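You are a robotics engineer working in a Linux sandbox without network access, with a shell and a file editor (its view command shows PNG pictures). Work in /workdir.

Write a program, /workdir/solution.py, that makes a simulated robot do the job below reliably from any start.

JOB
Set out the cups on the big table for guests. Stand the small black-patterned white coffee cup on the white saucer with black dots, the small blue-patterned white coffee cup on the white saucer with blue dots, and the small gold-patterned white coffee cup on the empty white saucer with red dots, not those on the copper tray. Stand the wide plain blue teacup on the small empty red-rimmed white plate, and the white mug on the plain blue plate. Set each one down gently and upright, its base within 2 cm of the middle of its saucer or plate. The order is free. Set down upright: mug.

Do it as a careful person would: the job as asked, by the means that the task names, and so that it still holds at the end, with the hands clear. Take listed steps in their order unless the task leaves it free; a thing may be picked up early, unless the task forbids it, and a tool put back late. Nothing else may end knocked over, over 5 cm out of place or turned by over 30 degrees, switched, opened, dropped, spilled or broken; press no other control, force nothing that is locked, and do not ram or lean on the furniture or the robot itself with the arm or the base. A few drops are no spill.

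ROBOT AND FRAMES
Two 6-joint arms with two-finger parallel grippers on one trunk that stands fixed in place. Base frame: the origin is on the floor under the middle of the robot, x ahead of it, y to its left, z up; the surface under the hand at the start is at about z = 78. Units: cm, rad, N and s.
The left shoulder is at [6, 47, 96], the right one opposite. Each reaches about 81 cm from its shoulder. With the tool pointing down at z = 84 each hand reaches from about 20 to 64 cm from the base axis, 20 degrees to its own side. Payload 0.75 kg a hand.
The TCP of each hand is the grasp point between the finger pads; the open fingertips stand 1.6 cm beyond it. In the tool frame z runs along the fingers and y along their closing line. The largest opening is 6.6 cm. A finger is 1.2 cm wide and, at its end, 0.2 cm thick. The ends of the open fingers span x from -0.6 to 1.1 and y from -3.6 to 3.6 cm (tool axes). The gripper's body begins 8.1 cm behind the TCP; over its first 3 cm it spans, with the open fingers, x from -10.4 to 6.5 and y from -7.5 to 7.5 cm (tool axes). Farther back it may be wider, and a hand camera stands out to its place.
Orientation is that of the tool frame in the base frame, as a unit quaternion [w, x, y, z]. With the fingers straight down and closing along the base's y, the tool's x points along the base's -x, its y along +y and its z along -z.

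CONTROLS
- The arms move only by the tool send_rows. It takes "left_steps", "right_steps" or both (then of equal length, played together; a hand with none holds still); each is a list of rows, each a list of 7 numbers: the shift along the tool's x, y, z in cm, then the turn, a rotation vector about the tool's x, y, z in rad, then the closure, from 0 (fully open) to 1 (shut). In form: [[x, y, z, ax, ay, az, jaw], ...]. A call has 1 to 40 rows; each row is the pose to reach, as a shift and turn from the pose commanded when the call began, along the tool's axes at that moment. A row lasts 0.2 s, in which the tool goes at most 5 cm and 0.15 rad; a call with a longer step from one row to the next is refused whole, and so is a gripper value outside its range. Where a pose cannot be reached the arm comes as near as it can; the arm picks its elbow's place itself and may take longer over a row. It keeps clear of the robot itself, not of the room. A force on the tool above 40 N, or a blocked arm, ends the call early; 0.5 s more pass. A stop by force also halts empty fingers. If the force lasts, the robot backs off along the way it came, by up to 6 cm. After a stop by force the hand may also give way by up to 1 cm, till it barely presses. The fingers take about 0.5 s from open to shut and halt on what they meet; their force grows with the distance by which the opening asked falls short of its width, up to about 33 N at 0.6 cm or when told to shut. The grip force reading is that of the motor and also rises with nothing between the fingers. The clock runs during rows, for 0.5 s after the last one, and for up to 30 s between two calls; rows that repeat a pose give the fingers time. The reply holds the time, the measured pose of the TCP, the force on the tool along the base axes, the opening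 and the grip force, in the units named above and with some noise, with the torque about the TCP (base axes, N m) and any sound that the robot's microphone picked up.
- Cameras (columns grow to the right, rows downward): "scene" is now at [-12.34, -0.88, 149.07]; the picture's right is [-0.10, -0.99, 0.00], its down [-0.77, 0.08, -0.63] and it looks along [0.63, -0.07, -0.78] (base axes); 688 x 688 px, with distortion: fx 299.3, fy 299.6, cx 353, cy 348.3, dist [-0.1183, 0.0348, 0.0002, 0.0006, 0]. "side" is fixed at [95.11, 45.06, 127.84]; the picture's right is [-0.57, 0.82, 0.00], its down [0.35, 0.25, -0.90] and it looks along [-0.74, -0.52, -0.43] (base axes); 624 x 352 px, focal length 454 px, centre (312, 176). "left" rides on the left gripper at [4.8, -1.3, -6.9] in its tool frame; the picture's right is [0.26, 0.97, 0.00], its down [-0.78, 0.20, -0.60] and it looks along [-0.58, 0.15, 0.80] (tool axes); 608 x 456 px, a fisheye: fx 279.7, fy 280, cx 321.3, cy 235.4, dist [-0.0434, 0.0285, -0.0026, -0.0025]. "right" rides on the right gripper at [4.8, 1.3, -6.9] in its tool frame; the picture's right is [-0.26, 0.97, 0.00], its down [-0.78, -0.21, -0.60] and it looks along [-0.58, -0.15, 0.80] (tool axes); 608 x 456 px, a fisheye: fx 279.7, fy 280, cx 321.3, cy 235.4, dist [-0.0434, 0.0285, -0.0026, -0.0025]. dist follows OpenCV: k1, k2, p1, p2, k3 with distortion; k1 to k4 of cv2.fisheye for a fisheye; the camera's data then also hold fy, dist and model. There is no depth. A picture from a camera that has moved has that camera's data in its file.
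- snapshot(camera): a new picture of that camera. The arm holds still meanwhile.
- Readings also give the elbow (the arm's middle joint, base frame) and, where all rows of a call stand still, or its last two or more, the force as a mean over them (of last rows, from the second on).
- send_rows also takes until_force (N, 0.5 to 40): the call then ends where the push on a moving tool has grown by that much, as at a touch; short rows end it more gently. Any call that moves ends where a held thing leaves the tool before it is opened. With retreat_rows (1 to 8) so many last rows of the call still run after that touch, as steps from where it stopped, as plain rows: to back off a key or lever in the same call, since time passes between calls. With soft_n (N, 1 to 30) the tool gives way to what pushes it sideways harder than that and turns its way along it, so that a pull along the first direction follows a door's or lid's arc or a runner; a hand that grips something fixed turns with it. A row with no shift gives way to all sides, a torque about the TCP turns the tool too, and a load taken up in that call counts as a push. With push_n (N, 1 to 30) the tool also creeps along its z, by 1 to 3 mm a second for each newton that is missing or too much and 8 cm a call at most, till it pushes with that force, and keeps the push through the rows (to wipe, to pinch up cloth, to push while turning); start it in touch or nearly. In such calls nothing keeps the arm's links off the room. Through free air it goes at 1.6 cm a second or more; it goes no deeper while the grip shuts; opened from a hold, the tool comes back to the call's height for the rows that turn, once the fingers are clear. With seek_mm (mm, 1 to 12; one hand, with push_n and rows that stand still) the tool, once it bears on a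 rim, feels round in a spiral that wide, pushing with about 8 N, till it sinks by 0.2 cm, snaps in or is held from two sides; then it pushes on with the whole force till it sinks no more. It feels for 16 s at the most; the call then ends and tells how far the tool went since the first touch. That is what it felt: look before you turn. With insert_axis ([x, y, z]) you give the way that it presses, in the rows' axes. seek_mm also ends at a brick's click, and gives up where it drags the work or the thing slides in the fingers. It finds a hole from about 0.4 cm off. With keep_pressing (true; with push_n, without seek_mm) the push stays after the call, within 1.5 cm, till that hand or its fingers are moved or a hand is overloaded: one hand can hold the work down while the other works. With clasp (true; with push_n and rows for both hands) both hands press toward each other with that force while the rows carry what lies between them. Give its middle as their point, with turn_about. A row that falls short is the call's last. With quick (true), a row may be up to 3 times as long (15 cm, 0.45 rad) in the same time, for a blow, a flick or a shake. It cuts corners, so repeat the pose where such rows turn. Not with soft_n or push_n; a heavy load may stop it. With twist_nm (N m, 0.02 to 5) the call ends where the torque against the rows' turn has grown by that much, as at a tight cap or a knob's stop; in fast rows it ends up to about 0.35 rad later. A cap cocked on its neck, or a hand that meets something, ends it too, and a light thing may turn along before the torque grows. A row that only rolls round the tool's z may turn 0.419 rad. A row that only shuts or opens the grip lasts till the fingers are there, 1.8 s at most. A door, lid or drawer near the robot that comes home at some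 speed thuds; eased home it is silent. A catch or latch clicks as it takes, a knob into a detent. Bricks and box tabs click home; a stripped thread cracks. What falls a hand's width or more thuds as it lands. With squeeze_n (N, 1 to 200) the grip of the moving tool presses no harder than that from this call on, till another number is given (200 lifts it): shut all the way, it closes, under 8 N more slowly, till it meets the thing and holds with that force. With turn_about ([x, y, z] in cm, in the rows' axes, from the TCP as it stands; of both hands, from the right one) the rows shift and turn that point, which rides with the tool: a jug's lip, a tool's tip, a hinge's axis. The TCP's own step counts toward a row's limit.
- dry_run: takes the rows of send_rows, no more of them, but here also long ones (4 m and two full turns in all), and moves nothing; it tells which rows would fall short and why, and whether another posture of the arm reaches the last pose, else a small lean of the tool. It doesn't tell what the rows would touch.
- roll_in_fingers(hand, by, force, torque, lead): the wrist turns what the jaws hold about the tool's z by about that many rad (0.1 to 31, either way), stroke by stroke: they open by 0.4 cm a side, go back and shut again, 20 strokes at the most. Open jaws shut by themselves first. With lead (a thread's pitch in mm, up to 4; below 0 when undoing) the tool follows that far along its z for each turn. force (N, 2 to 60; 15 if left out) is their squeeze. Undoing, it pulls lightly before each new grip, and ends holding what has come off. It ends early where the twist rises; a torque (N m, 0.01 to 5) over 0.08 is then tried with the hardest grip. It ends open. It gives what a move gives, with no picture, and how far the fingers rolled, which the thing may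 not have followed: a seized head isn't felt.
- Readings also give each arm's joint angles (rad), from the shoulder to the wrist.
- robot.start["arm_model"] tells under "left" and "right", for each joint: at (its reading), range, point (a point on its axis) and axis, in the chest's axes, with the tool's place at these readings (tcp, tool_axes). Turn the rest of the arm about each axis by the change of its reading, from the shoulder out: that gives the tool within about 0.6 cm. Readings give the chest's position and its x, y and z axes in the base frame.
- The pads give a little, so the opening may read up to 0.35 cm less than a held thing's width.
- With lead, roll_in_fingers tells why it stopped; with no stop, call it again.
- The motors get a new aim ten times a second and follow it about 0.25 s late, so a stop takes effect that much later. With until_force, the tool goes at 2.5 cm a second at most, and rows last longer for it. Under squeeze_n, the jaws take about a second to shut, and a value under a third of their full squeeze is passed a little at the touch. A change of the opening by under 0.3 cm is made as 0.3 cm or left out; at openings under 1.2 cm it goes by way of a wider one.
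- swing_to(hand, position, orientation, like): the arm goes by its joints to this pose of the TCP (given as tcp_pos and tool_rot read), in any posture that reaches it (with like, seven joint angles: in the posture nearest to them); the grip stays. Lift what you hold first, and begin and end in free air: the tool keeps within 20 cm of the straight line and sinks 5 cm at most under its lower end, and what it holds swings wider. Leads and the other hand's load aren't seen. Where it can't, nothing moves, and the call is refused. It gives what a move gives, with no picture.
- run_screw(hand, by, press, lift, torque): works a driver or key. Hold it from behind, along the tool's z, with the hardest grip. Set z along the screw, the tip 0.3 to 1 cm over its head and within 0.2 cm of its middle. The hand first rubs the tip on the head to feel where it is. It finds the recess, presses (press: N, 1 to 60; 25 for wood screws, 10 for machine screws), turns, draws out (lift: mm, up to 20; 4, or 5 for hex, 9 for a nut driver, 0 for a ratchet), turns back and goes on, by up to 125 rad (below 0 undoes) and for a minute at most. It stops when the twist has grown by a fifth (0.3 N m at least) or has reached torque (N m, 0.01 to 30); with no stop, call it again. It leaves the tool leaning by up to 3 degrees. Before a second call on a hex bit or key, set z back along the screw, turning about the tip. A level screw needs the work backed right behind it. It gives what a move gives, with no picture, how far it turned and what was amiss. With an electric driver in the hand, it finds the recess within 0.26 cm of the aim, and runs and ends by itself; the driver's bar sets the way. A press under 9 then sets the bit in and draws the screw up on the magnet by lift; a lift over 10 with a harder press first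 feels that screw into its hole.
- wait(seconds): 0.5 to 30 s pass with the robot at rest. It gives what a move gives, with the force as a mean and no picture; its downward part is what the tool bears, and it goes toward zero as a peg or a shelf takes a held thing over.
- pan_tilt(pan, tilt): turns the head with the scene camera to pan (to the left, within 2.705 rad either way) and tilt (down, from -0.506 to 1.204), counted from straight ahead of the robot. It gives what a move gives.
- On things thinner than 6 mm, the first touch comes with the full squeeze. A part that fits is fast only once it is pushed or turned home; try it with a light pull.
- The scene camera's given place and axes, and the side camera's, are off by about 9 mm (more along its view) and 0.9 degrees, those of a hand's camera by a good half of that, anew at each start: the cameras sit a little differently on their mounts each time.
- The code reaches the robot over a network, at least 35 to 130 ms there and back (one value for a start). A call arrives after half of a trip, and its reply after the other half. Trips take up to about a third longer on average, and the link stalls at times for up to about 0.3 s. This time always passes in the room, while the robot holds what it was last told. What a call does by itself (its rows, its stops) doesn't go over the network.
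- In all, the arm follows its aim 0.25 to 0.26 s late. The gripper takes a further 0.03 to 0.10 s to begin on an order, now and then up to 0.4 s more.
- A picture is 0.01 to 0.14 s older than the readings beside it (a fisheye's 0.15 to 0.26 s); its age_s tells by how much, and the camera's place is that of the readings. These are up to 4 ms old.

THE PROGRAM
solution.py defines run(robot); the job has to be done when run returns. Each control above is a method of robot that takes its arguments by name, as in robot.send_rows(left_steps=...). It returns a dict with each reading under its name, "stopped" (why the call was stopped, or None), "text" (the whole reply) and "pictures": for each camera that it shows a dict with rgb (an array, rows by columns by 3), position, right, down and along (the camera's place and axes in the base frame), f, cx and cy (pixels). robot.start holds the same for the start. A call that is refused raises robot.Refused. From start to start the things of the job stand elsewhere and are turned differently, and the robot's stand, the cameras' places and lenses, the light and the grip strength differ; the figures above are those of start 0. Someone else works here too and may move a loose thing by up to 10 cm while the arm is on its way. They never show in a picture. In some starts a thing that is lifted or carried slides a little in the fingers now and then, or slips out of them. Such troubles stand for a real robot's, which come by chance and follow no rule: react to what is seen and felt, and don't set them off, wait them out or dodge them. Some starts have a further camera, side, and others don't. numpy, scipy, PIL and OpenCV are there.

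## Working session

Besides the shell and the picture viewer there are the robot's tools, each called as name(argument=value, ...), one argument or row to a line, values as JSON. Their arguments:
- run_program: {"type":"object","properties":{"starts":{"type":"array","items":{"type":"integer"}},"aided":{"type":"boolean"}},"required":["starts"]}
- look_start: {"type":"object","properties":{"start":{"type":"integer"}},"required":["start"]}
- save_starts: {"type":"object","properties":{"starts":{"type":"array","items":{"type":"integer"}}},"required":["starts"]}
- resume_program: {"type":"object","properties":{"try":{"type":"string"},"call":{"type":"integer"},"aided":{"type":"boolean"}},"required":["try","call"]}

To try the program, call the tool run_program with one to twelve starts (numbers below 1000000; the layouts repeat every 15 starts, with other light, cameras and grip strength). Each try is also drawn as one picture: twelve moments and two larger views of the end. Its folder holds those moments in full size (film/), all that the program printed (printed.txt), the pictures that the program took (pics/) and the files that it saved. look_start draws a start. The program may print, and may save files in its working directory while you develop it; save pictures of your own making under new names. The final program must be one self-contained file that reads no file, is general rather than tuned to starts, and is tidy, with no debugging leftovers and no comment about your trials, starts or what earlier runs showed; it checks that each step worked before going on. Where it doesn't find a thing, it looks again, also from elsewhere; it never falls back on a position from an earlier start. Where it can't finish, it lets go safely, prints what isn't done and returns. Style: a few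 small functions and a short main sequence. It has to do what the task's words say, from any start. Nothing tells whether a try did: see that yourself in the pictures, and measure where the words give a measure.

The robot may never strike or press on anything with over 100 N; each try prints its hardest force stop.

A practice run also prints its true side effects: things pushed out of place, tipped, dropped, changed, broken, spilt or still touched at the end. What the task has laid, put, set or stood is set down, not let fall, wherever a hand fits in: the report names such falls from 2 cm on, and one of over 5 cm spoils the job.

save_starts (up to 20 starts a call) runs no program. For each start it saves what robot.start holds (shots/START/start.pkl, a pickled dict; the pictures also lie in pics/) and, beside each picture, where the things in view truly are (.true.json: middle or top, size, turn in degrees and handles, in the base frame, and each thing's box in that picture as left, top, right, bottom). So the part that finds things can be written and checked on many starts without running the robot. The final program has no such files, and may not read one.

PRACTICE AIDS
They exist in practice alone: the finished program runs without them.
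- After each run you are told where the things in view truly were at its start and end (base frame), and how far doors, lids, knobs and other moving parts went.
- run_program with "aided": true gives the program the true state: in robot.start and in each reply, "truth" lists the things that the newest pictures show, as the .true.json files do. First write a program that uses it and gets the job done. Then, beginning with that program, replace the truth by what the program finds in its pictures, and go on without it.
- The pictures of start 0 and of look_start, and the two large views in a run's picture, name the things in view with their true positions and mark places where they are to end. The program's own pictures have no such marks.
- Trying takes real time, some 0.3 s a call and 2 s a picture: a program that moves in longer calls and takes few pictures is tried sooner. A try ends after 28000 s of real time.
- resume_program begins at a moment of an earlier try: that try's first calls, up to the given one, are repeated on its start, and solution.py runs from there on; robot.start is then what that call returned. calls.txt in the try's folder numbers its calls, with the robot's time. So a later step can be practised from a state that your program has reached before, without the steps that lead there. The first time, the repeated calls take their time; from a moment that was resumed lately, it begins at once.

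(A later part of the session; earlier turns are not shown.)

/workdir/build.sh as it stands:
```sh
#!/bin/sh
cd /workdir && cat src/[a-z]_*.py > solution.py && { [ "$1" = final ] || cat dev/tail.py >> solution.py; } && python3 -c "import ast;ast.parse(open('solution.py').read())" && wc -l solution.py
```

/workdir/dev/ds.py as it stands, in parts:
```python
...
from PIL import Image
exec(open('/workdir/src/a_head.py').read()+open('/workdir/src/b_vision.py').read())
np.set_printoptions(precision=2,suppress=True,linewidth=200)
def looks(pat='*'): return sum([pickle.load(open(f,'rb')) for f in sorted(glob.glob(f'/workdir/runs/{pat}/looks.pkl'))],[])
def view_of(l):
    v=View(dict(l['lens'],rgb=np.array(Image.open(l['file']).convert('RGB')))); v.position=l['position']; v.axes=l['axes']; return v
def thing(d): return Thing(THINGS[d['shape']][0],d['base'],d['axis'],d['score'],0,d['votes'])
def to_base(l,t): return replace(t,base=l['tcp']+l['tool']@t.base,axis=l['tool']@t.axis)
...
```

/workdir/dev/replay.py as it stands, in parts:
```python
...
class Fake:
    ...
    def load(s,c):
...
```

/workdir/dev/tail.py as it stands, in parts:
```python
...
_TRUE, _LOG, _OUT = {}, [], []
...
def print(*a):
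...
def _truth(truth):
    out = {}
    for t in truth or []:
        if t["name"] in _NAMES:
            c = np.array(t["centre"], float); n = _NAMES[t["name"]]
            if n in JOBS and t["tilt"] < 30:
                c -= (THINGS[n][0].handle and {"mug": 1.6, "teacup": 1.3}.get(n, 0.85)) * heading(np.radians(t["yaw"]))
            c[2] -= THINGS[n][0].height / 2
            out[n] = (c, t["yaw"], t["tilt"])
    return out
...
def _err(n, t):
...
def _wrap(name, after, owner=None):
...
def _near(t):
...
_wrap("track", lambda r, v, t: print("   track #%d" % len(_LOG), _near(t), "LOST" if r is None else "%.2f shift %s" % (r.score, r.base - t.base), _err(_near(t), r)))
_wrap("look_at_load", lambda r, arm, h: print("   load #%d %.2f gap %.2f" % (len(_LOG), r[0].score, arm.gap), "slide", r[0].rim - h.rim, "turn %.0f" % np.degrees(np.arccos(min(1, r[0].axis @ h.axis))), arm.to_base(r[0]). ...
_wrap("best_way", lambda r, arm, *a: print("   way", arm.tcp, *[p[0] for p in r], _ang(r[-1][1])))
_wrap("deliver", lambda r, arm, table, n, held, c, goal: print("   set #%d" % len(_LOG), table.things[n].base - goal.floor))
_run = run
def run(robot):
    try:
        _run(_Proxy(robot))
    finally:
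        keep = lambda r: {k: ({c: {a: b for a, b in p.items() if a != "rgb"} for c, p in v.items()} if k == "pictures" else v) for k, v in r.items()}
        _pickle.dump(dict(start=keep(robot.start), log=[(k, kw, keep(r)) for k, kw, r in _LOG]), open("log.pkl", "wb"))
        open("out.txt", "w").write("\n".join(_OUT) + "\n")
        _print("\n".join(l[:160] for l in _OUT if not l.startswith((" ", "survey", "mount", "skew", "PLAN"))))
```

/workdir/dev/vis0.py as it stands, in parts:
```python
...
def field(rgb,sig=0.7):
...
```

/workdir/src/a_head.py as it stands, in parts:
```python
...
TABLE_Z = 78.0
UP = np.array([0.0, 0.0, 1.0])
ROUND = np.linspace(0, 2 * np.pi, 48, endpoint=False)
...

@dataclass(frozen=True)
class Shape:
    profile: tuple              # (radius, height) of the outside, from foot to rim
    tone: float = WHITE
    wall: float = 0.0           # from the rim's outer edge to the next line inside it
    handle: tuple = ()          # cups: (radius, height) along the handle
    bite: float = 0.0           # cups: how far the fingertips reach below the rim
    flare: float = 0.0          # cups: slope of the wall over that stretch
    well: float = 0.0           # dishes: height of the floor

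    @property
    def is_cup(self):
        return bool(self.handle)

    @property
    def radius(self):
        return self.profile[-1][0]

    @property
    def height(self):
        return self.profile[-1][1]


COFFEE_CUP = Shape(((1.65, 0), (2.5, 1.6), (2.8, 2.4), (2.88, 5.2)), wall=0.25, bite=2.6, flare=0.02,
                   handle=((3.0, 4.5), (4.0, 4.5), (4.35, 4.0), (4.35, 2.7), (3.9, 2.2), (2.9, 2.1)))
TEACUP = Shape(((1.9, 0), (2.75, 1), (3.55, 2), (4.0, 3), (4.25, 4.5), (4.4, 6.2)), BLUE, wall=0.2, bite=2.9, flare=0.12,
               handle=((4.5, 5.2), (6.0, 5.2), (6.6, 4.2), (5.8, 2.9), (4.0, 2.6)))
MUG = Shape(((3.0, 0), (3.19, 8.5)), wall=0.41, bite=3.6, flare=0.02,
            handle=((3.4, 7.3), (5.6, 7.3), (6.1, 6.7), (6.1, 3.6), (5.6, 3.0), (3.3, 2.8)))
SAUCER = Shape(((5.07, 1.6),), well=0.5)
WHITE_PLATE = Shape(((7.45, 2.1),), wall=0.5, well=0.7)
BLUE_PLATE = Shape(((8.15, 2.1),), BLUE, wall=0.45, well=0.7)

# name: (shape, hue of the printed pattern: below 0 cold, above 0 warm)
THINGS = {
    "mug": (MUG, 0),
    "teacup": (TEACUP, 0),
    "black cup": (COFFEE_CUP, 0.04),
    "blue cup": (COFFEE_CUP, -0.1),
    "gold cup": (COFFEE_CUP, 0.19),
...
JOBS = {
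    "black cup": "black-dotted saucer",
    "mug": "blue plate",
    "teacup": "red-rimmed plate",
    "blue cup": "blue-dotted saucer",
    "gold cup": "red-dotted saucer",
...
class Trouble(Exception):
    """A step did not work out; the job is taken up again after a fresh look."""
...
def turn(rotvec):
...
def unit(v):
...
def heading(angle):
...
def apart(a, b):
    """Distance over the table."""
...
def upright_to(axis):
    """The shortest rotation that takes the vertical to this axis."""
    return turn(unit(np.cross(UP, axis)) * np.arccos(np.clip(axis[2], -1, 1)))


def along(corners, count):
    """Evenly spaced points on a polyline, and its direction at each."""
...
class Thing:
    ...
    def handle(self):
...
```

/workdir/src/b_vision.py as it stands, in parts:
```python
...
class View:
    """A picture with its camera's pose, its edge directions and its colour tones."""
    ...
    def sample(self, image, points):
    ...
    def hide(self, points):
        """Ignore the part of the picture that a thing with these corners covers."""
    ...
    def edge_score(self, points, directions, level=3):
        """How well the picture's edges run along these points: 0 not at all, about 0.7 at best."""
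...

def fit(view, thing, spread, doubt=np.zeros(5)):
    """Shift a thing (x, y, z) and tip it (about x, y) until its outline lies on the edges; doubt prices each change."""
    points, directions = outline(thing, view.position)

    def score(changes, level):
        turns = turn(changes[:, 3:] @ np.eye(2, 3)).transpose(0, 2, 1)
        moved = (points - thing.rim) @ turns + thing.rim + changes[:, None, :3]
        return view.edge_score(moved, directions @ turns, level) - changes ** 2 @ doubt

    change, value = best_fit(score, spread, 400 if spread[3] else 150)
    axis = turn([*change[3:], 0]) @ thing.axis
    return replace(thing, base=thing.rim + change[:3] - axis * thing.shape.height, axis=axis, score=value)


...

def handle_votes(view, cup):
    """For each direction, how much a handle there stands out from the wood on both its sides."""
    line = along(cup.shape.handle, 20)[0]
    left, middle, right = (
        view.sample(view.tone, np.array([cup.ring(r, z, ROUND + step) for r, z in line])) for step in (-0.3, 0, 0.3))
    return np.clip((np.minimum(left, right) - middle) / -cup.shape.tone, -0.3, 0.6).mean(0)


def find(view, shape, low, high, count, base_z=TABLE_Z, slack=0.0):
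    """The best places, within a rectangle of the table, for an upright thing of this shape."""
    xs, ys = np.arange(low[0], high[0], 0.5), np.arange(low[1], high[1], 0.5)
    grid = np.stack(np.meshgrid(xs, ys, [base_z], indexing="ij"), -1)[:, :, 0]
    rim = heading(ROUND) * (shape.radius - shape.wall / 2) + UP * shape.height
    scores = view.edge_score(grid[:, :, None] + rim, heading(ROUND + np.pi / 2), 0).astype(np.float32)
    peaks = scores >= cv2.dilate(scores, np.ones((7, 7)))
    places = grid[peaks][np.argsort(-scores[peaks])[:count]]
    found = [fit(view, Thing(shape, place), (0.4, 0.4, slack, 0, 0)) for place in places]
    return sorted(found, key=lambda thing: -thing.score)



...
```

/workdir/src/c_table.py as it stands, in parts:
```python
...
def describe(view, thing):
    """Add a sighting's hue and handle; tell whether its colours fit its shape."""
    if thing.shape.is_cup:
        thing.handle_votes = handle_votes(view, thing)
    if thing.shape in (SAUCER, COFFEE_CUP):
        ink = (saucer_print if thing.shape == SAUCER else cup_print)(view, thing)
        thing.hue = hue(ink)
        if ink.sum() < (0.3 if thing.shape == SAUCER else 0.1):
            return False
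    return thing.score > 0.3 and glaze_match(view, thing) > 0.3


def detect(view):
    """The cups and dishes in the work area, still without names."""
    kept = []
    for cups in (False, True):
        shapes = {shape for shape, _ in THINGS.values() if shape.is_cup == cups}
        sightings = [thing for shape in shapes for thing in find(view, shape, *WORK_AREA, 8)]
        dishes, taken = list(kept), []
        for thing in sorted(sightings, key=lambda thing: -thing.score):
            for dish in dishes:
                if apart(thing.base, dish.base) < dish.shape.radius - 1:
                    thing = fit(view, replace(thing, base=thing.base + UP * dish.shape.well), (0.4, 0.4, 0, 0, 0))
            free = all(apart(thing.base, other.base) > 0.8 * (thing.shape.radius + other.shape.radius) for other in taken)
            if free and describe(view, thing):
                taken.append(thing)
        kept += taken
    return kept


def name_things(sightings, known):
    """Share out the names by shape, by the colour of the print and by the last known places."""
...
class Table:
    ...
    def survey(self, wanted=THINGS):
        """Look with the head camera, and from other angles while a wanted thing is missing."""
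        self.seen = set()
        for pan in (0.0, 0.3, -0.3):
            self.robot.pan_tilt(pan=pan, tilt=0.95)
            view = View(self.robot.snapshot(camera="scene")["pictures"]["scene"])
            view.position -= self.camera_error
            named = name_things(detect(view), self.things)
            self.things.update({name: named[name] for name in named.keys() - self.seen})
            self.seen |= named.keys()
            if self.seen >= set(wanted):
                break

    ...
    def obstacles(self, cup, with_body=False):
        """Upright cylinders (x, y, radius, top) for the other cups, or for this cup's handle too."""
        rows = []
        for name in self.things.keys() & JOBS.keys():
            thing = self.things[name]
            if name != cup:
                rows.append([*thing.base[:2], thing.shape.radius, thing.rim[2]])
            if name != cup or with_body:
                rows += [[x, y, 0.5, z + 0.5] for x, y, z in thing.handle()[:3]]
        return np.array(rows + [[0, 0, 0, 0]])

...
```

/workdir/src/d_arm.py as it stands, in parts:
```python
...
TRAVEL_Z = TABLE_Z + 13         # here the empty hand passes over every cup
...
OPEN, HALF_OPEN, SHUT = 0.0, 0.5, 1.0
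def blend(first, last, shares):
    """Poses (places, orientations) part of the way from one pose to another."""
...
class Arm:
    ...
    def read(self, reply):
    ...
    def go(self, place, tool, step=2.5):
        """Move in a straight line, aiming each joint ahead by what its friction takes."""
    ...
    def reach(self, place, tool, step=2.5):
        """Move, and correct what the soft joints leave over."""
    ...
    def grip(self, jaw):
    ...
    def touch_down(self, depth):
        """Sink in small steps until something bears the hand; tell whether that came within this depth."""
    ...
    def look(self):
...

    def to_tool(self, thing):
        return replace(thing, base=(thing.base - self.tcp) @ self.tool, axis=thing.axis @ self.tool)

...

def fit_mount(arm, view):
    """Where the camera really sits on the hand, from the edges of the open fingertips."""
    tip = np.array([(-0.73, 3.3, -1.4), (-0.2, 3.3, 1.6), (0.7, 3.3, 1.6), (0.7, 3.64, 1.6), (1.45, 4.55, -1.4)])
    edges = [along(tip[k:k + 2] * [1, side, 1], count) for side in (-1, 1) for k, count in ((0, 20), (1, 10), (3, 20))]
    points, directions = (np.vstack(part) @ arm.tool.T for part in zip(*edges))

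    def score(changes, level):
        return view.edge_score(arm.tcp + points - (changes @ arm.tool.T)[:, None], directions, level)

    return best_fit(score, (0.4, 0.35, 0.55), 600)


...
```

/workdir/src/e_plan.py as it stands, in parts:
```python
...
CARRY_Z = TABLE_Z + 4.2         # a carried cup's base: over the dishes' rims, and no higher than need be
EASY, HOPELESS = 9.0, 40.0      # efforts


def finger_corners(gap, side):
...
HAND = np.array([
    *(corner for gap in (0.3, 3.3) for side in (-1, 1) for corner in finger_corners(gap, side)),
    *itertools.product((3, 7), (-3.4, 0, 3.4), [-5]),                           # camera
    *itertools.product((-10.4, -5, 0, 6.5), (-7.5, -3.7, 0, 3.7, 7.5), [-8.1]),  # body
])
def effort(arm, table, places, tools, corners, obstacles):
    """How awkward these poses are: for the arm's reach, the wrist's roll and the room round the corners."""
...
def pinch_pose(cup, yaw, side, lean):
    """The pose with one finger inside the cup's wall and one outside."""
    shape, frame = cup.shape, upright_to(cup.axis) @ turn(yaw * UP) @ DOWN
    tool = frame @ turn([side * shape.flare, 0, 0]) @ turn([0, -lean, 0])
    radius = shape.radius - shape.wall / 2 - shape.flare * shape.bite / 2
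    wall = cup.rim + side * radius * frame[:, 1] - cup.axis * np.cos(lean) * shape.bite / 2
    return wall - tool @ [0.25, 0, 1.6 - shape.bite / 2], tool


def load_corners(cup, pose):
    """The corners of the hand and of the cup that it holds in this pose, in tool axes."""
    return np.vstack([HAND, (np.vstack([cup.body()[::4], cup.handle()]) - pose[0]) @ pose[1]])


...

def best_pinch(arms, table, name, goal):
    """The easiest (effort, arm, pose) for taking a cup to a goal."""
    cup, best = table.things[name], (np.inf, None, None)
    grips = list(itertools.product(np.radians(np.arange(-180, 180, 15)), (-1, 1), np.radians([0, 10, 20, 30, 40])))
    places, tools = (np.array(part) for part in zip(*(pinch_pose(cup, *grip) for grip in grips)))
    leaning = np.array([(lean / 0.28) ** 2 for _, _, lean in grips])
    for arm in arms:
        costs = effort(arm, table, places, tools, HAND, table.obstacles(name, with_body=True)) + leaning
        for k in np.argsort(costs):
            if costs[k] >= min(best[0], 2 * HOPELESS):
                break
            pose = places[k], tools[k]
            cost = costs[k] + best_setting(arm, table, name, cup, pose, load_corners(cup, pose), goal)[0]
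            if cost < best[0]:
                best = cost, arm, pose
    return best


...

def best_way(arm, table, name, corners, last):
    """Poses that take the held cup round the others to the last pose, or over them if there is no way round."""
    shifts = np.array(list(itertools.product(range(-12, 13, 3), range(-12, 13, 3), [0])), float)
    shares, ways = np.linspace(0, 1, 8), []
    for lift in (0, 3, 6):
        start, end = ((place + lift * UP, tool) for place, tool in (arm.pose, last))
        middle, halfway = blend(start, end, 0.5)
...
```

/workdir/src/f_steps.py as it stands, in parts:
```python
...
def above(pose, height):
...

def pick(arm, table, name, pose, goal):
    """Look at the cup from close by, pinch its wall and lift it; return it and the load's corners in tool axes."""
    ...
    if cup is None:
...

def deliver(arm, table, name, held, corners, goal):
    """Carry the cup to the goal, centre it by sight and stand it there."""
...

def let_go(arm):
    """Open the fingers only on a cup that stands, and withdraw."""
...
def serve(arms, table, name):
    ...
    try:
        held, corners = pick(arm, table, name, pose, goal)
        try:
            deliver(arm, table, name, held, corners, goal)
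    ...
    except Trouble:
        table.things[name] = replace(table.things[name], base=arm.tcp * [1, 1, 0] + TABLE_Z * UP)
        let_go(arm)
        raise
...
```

```bash
cd /workdir && python3 - <<'E'
a=open('src/a_head.py').read()
i=a.index('@dataclass\nclass Thing')
a=a[:i]+'''@dataclass
class Thing:
    """A cup or dish as it was seen."""
    shape: Shape
    base: np.ndarray
    axis: np.ndarray = field(default_factory=UP.copy)
    handle: np.ndarray = field(default_factory=lambda: np.zeros(3))     # the way that it points
    score: float = 0.0
    hue: float = 0.0

    @property
    def rim(self):
        return self.base + self.axis * self.shape.height

    @property
    def floor(self):
        return self.base + UP * self.shape.well

    @property
    def tilt(self):
        return np.arccos(np.clip(self.axis[2], -1, 1))

    def ring(self, radius, height, angles=ROUND):
        return self.base + (heading(angles) * radius + UP * height) @ upright_to(self.axis).T

    def body(self):
        return np.vstack([self.ring(r, z) for r, z in self.shape.profile])

    def handle_line(self):
        return self.base + np.array(self.shape.handle) @ [self.handle, self.axis]

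    def in_tool(self, place, tool):
        return replace(self, base=(self.base - place) @ tool, axis=self.axis @ tool, handle=self.handle @ tool)

    def in_base(self, place, tool):
        return replace(self, base=place + tool @ self.base, axis=tool @ self.axis, handle=tool @ self.handle)
'''
a=a.replace("wall=0.41, bite=3.6","wall=0.41, bite=3.0")
a=a.replace('''    return turn(unit(np.cross(UP, axis)) * np.arccos(np.clip(axis[2], -1, 1)))''','''    return turn(unit(np.cross(UP, axis)) * np.arccos(np.clip(axis[2], -1, 1)))''')
open('src/a_head.py','w').write(a)

b=open('src/b_vision.py').read()
i,j=b.index('def handle_votes'),b.index('def find(')
b=b[:i]+'''def find_handle(view, cup):
    """The direction in which a handle stands out most from the wood on both its sides; the known one breaks ties."""
    line = along(cup.shape.handle, 20)[0]
    left, middle, right = (
        view.sample(view.tone, np.array([cup.ring(r, z, ROUND + step) for r, z in line])) for step in (-0.3, 0, 0.3))
    contrast = np.clip((np.minimum(left, right) - middle) / -cup.shape.tone, -0.3, 0.6).mean(0)
    return heading(ROUND[np.argmax(contrast + 0.1 * heading(ROUND) @ cup.handle)])


def find(view, shape, low, high, count, base_z=TABLE_Z, slack=0.0):
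    """The best places, within a rectangle of the table, for an upright thing of this shape."""
    xs, ys = np.arange(low[0], high[0], 0.5), np.arange(low[1], high[1], 0.5)
    grid = np.stack(np.meshgrid(xs, ys, [base_z], indexing="ij"), -1)[:, :, 0]
    rim = heading(ROUND) * (shape.radius - shape.wall / 2) + UP * shape.height
    scores = view.edge_score(grid[:, :, None] + rim, heading(ROUND + np.pi / 2), 0).astype(np.float32)
    peaks = scores >= cv2.dilate(scores, np.ones((7, 7)))
    places = grid[peaks][np.argsort(-scores[peaks])[:count]]
    found = [fit(view, Thing(shape, place), (0.4, 0.4, slack, 0, 0), (0, 0, 0.1, 0, 0)) for place in places]
    return sorted(found, key=lambda thing: -thing.score)


def track(view, thing):
    """The thing's exact place if it still stands about where it stood, or else None."""
    found = find(view, thing.shape, thing.base - 2.5, thing.base + 3, 2, thing.base[2], slack=0.3)[0]
    return replace(found, handle=thing.handle) if found.score > 0.35 and apart(found.base, thing.base) < 2.5 else None
'''
b=b.replace("doubt=np.zeros(5)","doubt").replace("changes ** 2 @ doubt","changes ** 2 @ np.array(doubt)")
open('src/b_vision.py','w').write(b)

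c=open('src/c_table.py').read()
c=c.replace("thing.handle_votes = handle_votes(view, thing)","thing.handle = find_handle(view, thing)")
c=c.replace("(0.4, 0.4, 0, 0, 0))","(0.4, 0.4, 0, 0, 0), np.zeros(5))").replace("thing.handle()[:3]","thing.handle_line()[:3]")
c=c.replace('''            self.things.update({name: named[name] for name in named.keys() - self.seen})
''','''            for name in named.keys() - self.seen:
                if name in self.things and apart(self.things[name].base, named[name].base) < 1.5:
                    named[name].handle = self.things[name].handle
                self.things[name] = named[name]
''')
open('src/c_table.py','w').write(c)

d=open('src/d_arm.py').read()
i,j=d.index('    def to_tool('),d.index('def fit_mount')
d=d[:i].rstrip()+'\n\n\n'+d[j:]
open('src/d_arm.py','w').write(d)

e=open('src/e_plan.py').read()
i,j=e.index('def load_corners'),e.index('def best_pinch')
e=e[:i]+'''def with_load(held):
    return np.vstack([HAND, held.body()[::4], held.handle_line()])


def best_setting(arm, table, name, held, tool, goal, turn_cost=0.2):
    """The easiest (effort, pose) that stands a held cup upright on the goal, from this orientation of the tool."""
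    spins = np.radians(np.arange(-150, 151, 15))
    tools = turn(spins[:, None] * UP) @ upright_to(tool @ held.axis).T @ tool
    places = goal.floor - tools @ held.base
    costs = effort(arm, table, places, tools, with_load(held), table.obstacles(name)) + turn_cost * spins ** 2
    return costs.min(), (places[costs.argmin()], tools[costs.argmin()])


'''+e[j:]
e=e.replace("best_setting(arm, table, name, cup, pose, load_corners(cup, pose), goal)[0]","best_setting(arm, table, name, cup.in_tool(*pose), pose[1], goal)[0]")
i=e.index('def best_way')
e=e[:i]+'''def best_way(arm, table, name, held, last):
    """Poses that take the held cup round the others to the last pose, or over them if there is no way round."""
    shifts = np.array(list(itertools.product(range(-12, 13, 2), range(-12, 13, 2), [0])), float)
    shares, ways = np.linspace(0, 1, 10), []
    first = arm.tcp + UP * (CARRY_Z - held.in_base(*arm.pose).base[2]), arm.tool
    for lift in (0, 3, 6):
        start, end = ((place + lift * UP, tool) for place, tool in (first, last))
        middle, halfway = blend(start, end, 0.5)
        via = (middle + shifts)[:, None], halfway
        legs = blend(start, via, shares), blend(via, end, shares)
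        costs = np.max([effort(arm, table, *leg, with_load(held), table.obstacles(name)) for leg in legs], (0, 2))
        costs += 0.1 * (apart(via[0], start[0]) + apart(via[0], end[0]))[:, 0] + lift
        ways.append((costs.min(), [start, (middle + shifts[costs.argmin()], halfway), end, last]))
    return min(ways, key=lambda way: way[0])[1]
'''
open('src/e_plan.py','w').write(e)

f=open('src/f_steps.py').read()
i,j=f.index('def pick('),f.index('def let_go')
f=f[:i]+'''def look_past_fingers(arm):
    view = arm.look()
    for side in (-1, 1):
        view.hide(arm.tcp + np.array(finger_corners(arm.gap, side)) @ arm.tool.T)
    return view


def look_at_cup(arm, cup):
    view = look_past_fingers(arm)
    seen = track(view, cup)
    if seen is None:
        raise Trouble("it is no longer where it was")
    return replace(seen, handle=find_handle(view, seen))


def look_at_load(arm, held):
    """Measure how the cup hangs in the fingers; return that and the view of what lies beyond it."""
    if not arm.holding:
        raise Trouble("it slipped out of the fingers")
    view, cup = look_past_fingers(arm), held.in_base(*arm.pose)
    spread, doubt = (0.3, 0.3, 0.4, 0.04, 0.04), (0.02, 0.02, 0.02, 4, 4)
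    fits = [fit(view, replace(cup, base=cup.base - slide * cup.axis), spread, doubt) for slide in range(4)]
    best = fits[np.argmax([fitted.score - 0.01 * slide for slide, fitted in enumerate(fits)])]
    cup = best if best.score > 0.2 else cup
    view.hide(cup.body())
    return cup.in_tool(*arm.pose), view


def pinch(arm, table, name, pose, goal):
    """Close in on the cup by sight and pinch its wall; return the cup in tool axes."""
    arm.jaw = HALF_OPEN
    arm.go(*above(pose, TRAVEL_Z + 1))
    table.things[name] = cup = look_at_cup(arm, table.things[name])
    cost, _, (place, tool) = best_pinch([arm], table, name, goal)
    if cost > HOPELESS:
        raise Trouble("no safe grip was found")
    arm.go(*above((place, tool), TRAVEL_Z))
    arm.reach(place + cup.axis * (cup.shape.bite + 1.0), tool, 1.5)
    shift = look_at_cup(arm, cup).base - cup.base
    if np.linalg.norm(shift) > 1.0:
        raise Trouble("it is being moved")
    for height in (cup.shape.bite - 1.2, 0):
        aim = place + shift + cup.axis * height
        arm.go(aim, tool, 0.6)
        if arm.tcp[2] > aim[2] + 0.7:
            raise Trouble("a finger met its rim")
    arm.grip(SHUT)
    if not arm.holding:
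        raise Trouble("the fingers missed it")
    return cup.in_tool(place, tool)


def lift(arm, held):
    """Raise the cup and check that the fingers still have enough of it."""
    arm.reach(arm.tcp + UP * (CARRY_Z - held.in_base(*arm.pose).base[2]), arm.tool, 0.8)
    held, _ = look_at_load(arm, held)
    if (held.rim - FINGERTIP) @ held.axis < 1.2:
        raise Trouble("it slid to the fingertips")
    return held


def deliver(arm, table, name, held, goal):
    """Carry the cup to the goal, centre it by sight and stand it there."""
    for _ in range(6):
        near = apart(held.in_base(*arm.pose).base, goal.base) < 3
        cost, (place, tool) = best_setting(arm, table, name, held, arm.tool, goal, 100 if near else 0.2)
        if cost > HOPELESS:
            raise Trouble("its place can't be reached with this grip")
        hover = place + UP * (CARRY_Z - goal.floor[2]), tool
        for pose in [hover] if near else best_way(arm, table, name, held, hover):
            if np.linalg.norm(pose[0] - arm.tcp) > 0.5:
                arm.go(*pose, 1.8)
        held, view = look_at_load(arm, held)
        seen = track(view, goal) if goal.shape.well else goal
        if seen is None:
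            table.survey([JOBS[name]])
        goal = seen or table.things[JOBS[name]]
        if seen and apart(held.in_base(*arm.pose).base, goal.base) < 1.3:
            place, tool = best_setting(arm, table, name, held, arm.tool, goal, 1e4)[1]
            arm.reach(place + UP, tool, 0.6)
            if not arm.touch_down(2.2):
                raise Trouble("it found nothing to stand on")
            table.things[name] = replace(held.in_base(*arm.pose), axis=UP)
            return
    raise Trouble("it could not be brought over its place")


'''+f[j:]
f=f.replace('''        held, corners = pick(arm, table, name, pose, goal)
''','''        held = lift(arm, pinch(arm, table, name, pose, goal))
''').replace("held, corners, ","held, ")
f=f.replace('''        table.things[name] = replace(table.things[name], base=arm.tcp * [1, 1, 0] + TABLE_Z * UP)
''','''        if arm.jaw == SHUT:
            table.things[name] = replace(table.things[name], base=np.r_[arm.tcp[:2], TABLE_Z])
''')
open('src/f_steps.py','w').write(f)
e=open('src/e_plan.py').read()
e=e.replace('''EASY, HOPELESS = 9.0, 40.0      # efforts
''','''EASY, HOPELESS = 9.0, 40.0      # efforts
FINGERTIP = np.array([0.25, 0.0, 1.6])
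''').replace("wall - tool @ [0.25, 0, 1.6 - shape.bite / 2], tool","wall - tool @ (FINGERTIP - UP * shape.bite / 2), tool")
open('src/e_plan.py','w').write(e)

t=open('dev/tail.py').read()
t=t.replace("arm.to_base(r[0])","r[0].in_base(*arm.pose)")
t=t.replace('''_wrap("deliver", lambda r, arm, table, n, held, c, goal: print("   set #%d" % len(_LOG), table.things[n].base - goal.floor))''',
'''_wrap("look_at_cup", lambda r, arm, c: _near(r) and print("   handle err %.0f (was %.0f)" % tuple(np.degrees(np.arccos(np.clip(x.handle @ heading(np.radians(_TRUE[_near(r)][1])), -1, 1))) for x in (r, c))))
_wrap("deliver", lambda r, arm, table, n, held, goal: print("   set #%d" % len(_LOG), n, _err(n, table.things[n]), "true offset", _TRUE and _TRUE[n][0] - _TRUE[JOBS[n]][0]))''')
t=t.replace("_pickle.dump(dict(start=keep","_pickle.dump(dict(looks=_LOOKS, start=keep")
t=t.replace('''_run = run
''','''_LOOKS, _STATE = [], {}
def _th(t): return None if t is None else dict(shape=[n for n in THINGS if THINGS[n][0] == t.shape][0], base=t.base.copy(), axis=t.axis.copy(), score=t.score, handle=t.handle.copy())
_wrap("look", lambda v, arm: _LOOKS.append(dict(call=len(_LOG), side=arm.side, lens={k: x for k, x in v.lens.items() if k != "rgb"}, position=v.position.copy(), axes=v.axes.copy(),
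      tcp=arm.tcp.copy(), tool=arm.tool.copy(), gap=arm.gap, jaw=arm.jaw, truth=dict(_TRUE), **_STATE)), Arm)
_wrap("plan", lambda r, arms, table, n: _STATE.update(name=n))
_wrap("pinch", lambda r, *a: _STATE.update(grasp=_th(r)))
_wrap("look_at_load", lambda r, arm, h: _LOOKS[-1].update(prior=_th(h), held=_th(r[0])))
_wrap("track", lambda r, v, t: _LOOKS[-1].update(track=(_th(t), _th(r))))
_run = run
''')
t=t.replace('{"mug": 1.6, "teacup": 1.3}','{"mug": 1.6, "teacup": 1.3}')
open('dev/tail.py','w').write(t)
s=open('dev/ds.py').read()
s=s.replace("Thing(THINGS[d['shape']][0],d['base'],d['axis'],d['score'],0,d['votes'])","Thing(THINGS[d['shape']][0],d['base'].copy(),d['axis'],d['handle'] if 'handle' in d else heading(ROUND[d['votes'].argmax()]),d['score'])")
s=s.replace('''def looks(pat='*'): return sum([pickle.load(open(f,'rb')) for f in sorted(glob.glob(f'/workdir/runs/{pat}/looks.pkl'))],[])''','''import os
def files(d,L):
    fs=sorted(f for f in glob.glob(d+'/pics/*.png') if not os.path.basename(f).startswith('000'))
    return dict(zip([i for i,(k,_,_) in enumerate(L,1) if k=='snapshot'],fs))
def looks(pat='*'):
    out=[]
    for d in sorted(glob.glob(f'/workdir/runs/{pat}')):
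        if os.path.exists(d+'/looks.pkl'): out+=pickle.load(open(d+'/looks.pkl','rb'))
        elif os.path.exists(d+'/out.txt'):
            D=pickle.load(open(d+'/log.pkl','rb')); F=files(d,D['log'])
            out+=[dict(l,run=d,file=F[l['call']]) for l in D.get('looks',[])]
    return out''')
open('dev/ds.py','w').write(s)
E
./build.sh && cat > dev/t_scene.py <<'E'
"""run detect+name on logged scene pictures"""
import sys
exec(open('/workdir/solution.py').read()); print=_print
import pickle,glob,os
from PIL import Image
rows=[]
for d in sys.argv[2:]:
    L=pickle.load(open(d+'/log.pkl','rb'))['log']
    fs=sorted(f for f in glob.glob(d+'/pics/*.png') if not os.path.basename(f).startswith('000'))
    F=dict(zip([i for i,(k,_,_) in enumerate(L,1) if k=='snapshot'],fs)); last=None
    for i,(k,kw,r) in enumerate(L,1):
        if k=='snapshot' and kw['camera']=='scene':
            T=_truth(r['truth']); key=str({n:np.round(v[0]) for n,v in T.items()})
            if key==last: continue
            last=key
            v=View(dict(r['pictures']['scene'],rgb=np.array(Image.open(F[i]).convert('RGB'))))
            S=detect(v); N=name_things(S,{})
            rows.append(dict(run=d,i=i,T=T,N={n:(t.base,t.score,t.hue,t.handle) for n,t in N.items()},extra=[(t.shape.radius,t.base,t.score,t.hue) for t in S if not any(t is x for x in N.values())]))
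pickle.dump(rows,open(sys.argv[1],'wb'))
E
cat > dev/t_scene_rep.py <<'E'
import pickle,sys,numpy as np
exec(open('/workdir/src/a_head.py').read()); np.set_printoptions(precision=2,suppress=True,linewidth=200)
R=sum([pickle.load(open(f,'rb')) for f in sys.argv[1:]],[]); print(len(R))
on={};sc={}
for r in R:
    T,N=r['T'],r['N']
    for n in T:
        if n not in N or apart(N[n][0],T[n][0])>4: print('BAD',r['run'],r['i'],n,T[n],N.get(n))
    for n in JOBS:
        if n in N and JOBS[n] in N and n in T:
            t=T[n][0]-T[JOBS[n]][0]; placed=apart(t,0)<3
            for m in(n,JOBS[n]): sc.setdefault((m,placed),[]).append(N[m][1:3])
            if placed:
                e=(N[n][0]-N[JOBS[n]][0]-t)[:2]; on.setdefault(THINGS[n][0].radius,[]).append(e)
                if T[n][2]>3 : print('tilted',r['run'],r['i'],n,t,T[n][2],'seen',N[n][0]-N[JOBS[n]][0])
for k,v in on.items(): v=np.array(v); print(k,len(v),'rel err mean',v.mean(0),'sd',v.std(0),'max',np.hypot(*v.T).max())
for k in sorted(sc): v=np.array(sc[k]); print(k,len(v),'score',np.percentile(v[:,0],[0,50,100]),'hue',np.percentile(v[:,1],[0,50,100]))
X=[x for r in R for x in r['extra']]
for rad in sorted({x[0] for x in X}): v=sorted([x for x in X if x[0]==rad],key=lambda x:-x[2]); print('extra',rad,len(v),[(np.round(x[1][:2]).tolist(),round(float(x[2]),2)) for x in v[:4]])
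E
export OMP_NUM_THREADS=1 OPENBLAS_NUM_THREADS=1; (python3 dev/t_scene.py /tmp/s1.pkl runs/008_start0 runs/009_start[1-3] & python3 dev/t_scene.py /tmp/s2.pkl runs/009_start[4-8]; wait); python3 dev/t_scene_rep.py /tmp/s1.pkl /tmp/s2.pkl
```

```text
928 solution.py
65
BAD runs/008_start0 77 red-rimmed plate (array([ 41.  , -26.  ,  77.95]), -90.0, 0) (array([57.7 , 13.81, 78.  ]), np.float64(0.4644603049964027), 0.0, array([0., 0., 0.]))
BAD runs/008_start0 129 red-rimmed plate (array([ 41.  , -26.  ,  77.95]), -90.0, 0) (array([57.74, 13.84, 78.  ]), np.float64(0.45323726081490445), 0.0, array([0., 0., 0.]))
BAD runs/008_start0 154 red-rimmed plate (array([ 41.  , -26.  ,  77.95]), -90.0, 0) (array([57.51, 13.83, 78.  ]), np.float64(0.4695319037039177), 0.0, array([0., 0., 0.]))
tilted runs/009_start1 37 black cup [-1.87 -0.15  0.8 ] 11 seen [-0.84  0.18  0.5 ]
BAD runs/009_start1 52 mug (array([40.8 , 19.6 , 77.15]), -85.0, 67) (array([54.16,  8.76, 78.  ]), np.float64(0.3099051867124907), 0.0, array([-0.5 ,  0.87,  0.  ]))
tilted runs/009_start1 52 black cup [-1.87 -0.15  0.8 ] 11 seen [-0.71  0.17  0.5 ]
BAD runs/009_start1 106 mug (array([40.8 , 19.6 , 77.15]), -85.0, 67) (array([54.2 ,  8.77, 78.  ]), np.float64(0.3207674278867437), 0.0, array([-0.5 ,  0.87,  0.  ]))
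tilted runs/009_start1 106 black cup [-1.87 -0.15  0.8 ] 11 seen [-0.91  0.18  0.5 ]
BAD runs/009_start1 136 red-rimmed plate (array([ 46.  , -31.  ,  77.95]), -90.0, 0) (array([61.16, 10.78, 78.  ]), np.float64(0.44525375612452595), 0.0, array([0., 0., 0.]))
BAD runs/009_start1 136 mug (array([40.8 , 19.6 , 77.15]), -85.0, 67) (array([54.17,  8.73, 78.  ]), np.float64(0.3133261210948994), 0.0, array([-0.38,  0.92,  0.  ]))
tilted runs/009_start1 136 black cup [-1.87 -0.15  0.8 ] 11 seen [-0.78  0.15  0.5 ]
BAD runs/009_start1 152 red-rimmed plate (array([ 46.  , -31.  ,  77.95]), -90.0, 0) (array([61.21, 10.86, 78.  ]), np.float64(0.4224718308663662), 0.0, array([0., 0., 0.]))
BAD runs/009_start1 152 mug (array([40.8 , 19.6 , 77.15]), -85.0, 67) (array([54.22,  8.77, 78.  ]), np.float64(0.3303258450782629), 0.0, array([-0.5 ,  0.87,  0.  ]))
tilted runs/009_start1 152 black cup [-1.87 -0.15  0.8 ] 11 seen [-0.79  0.06  0.5 ]
BAD runs/009_start1 178 red-rimmed plate (array([ 46.  , -31.  ,  77.95]), -90.0, 0) (array([61.26, 10.84, 78.  ]), np.float64(0.4248173525180993), 0.0, array([0., 0., 0.]))
BAD runs/009_start1 178 mug (array([40.8 , 19.6 , 77.15]), -85.0, 67) (array([54.16,  8.72, 78.  ]), np.float64(0.3224566856800482), 0.0, array([-0.5 ,  0.87,  0.  ]))
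tilted runs/009_start1 178 black cup [-1.87 -0.15  0.8 ] 11 seen [-0.84  0.17  0.5 ]
BAD runs/009_start1 211 red-rimmed plate (array([ 46.  , -31.  ,  77.95]), -90.0, 0) (array([60.88, 10.51, 78.  ]), np.float64(0.4306550174464099), 0.0, array([0., 0., 0.]))
BAD runs/009_start1 211 mug (array([40.8 , 19.6 , 77.15]), -85.0, 67) (array([54.19,  8.71, 78.  ]), np.float64(0.3181909421465732), 0.0, array([-0.5 ,  0.87,  0.  ]))
tilted runs/009_start1 211 black cup [-1.87 -0.15  0.8 ] 11 seen [-0.85  0.18  0.5 ]
BAD runs/009_start2 80 red-rimmed plate (array([ 40.3 , -30.1 ,  77.95]), 91.0, 0) (array([57.4, 14.5, 78. ]), np.float64(0.43493076356933463), 0.0, array([0., 0., 0.]))
BAD runs/009_start2 108 red-rimmed plate (array([ 40.3 , -30.1 ,  77.95]), 91.0, 0) (array([57.18, 14.57, 78.  ]), np.float64(0.43870723080482454), 0.0, array([0., 0., 0.]))
BAD runs/009_start2 131 red-rimmed plate (array([ 40.3 , -30.1 ,  77.95]), 91.0, 0) (array([56.82, 14.71, 78.  ]), np.float64(0.4452085938722114), 0.0, array([0., 0., 0.]))
BAD runs/009_start3 100 red-rimmed plate (array([ 41.5 , -31.  ,  77.95]), 2.0, 0) (array([56.18, 12.96, 78.  ]), np.float64(0.40778290434896175), 0.0, array([0., 0., 0.]))
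BAD runs/009_start3 122 red-rimmed plate (array([ 41.5 , -31.  ,  77.95]), 2.0, 0) (array([56.17, 13.13, 78.  ]), np.float64(0.4091404289653003), 0.0, array([0., 0., 0.]))
tilted runs/009_start4 172 black cup [-1.4   0.04  0.6 ] 7 seen [-0.64  0.17  0.5 ]
tilted runs/009_start4 193 black cup [-1.4   0.04  0.6 ] 7 seen [-0.63  0.17  0.5 ]
BAD runs/009_start4 216 red-dotted saucer (array([43. , 16.7, 78. ]), -90.0, 0) None
tilted runs/009_start4 216 black cup [-1.4   0.04  0.6 ] 7 seen [-0.59 -0.07  0.5 ]
2.88 86 rel err mean [ 0.52 -0.01] sd [0.27 0.25] max 1.1982950668330108
3.19 38 rel err mean [0.46 0.33] sd [0.17 0.09] max 0.7245710349395587
4.4 34 rel err mean [ -5.2  -15.27] sd [ 7.66 20.32] max 47.72452813078485
('black cup', np.False_) 10 score [0.54 0.63 0.68] hue [0.02 0.04 0.08]
('black cup', np.True_) 55 score [0.41 0.5  0.63] hue [-0.    0.04  0.07]
('black-dotted saucer', np.False_) 10 score [0.69 0.72 0.75] hue [-0.01  0.02  0.04]
('black-dotted saucer', np.True_) 55 score [0.47 0.59 0.67] hue [-0.08  0.02  0.06]
('blue cup', np.False_) 42 score [0.57 0.63 0.7 ] hue [-0.14 -0.06 -0.01]
('blue cup', np.True_) 23 score [0.49 0.55 0.62] hue [-0.23 -0.14 -0.1 ]
('blue plate', np.False_) 27 score [0.6  0.77 0.83] hue [0. 0. 0.]
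('blue plate', np.True_) 38 score [0.49 0.61 0.68] hue [0. 0. 0.]
('blue-dotted saucer', np.False_) 42 score [0.71 0.74 0.77] hue [-0.23 -0.14 -0.12]
('blue-dotted saucer', np.True_) 23 score [0.58 0.59 0.65] hue [-0.28 -0.13 -0.06]
('gold cup', np.False_) 56 score [0.54 0.64 0.69] hue [0.13 0.17 0.29]
('gold cup', np.True_) 8 score [0.46 0.54 0.6 ] hue [0.19 0.22 0.31]
('mug', np.False_) 27 score [0.31 0.58 0.66] hue [0. 0. 0.]
('mug', np.True_) 38 score [0.48 0.52 0.59] hue [0. 0. 0.]
('red-dotted saucer', np.False_) 56 score [0.66 0.72 0.77] hue [0.15 0.2  0.27]
('red-dotted saucer', np.True_) 8 score [0.54 0.59 0.64] hue [0.15 0.17 0.23]
('red-rimmed plate', np.False_) 31 score [0.58 0.64 0.67] hue [0. 0. 0.]
('red-rimmed plate', np.True_) 34 score [0.41 0.44 0.48] hue [0. 0. 0.]
('teacup', np.False_) 31 score [0.68 0.71 0.75] hue [0. 0. 0.]
('teacup', np.True_) 34 score [0.63 0.68 0.72] hue [0. 0. 0.]
extra 2.88 46 [([55.0, -1.0], 0.4), ([55.0, -1.0], 0.4), ([55.0, -1.0], 0.4), ([55.0, -1.0], 0.4)]
extra 3.19 43 [([54.0, 18.0], 0.38), ([50.0, -7.0], 0.37), ([50.0, -7.0], 0.37), ([47.0, 14.0], 0.37)]
extra 4.4 3 [([48.0, 17.0], 0.34), ([48.0, 17.0], 0.33), ([48.0, 17.0], 0.33)]
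extra 7.45 146 [([58.0, 14.0], 0.46), ([58.0, 14.0], 0.46), ([42.0, -26.0], 0.46), ([58.0, 14.0], 0.45)]
```

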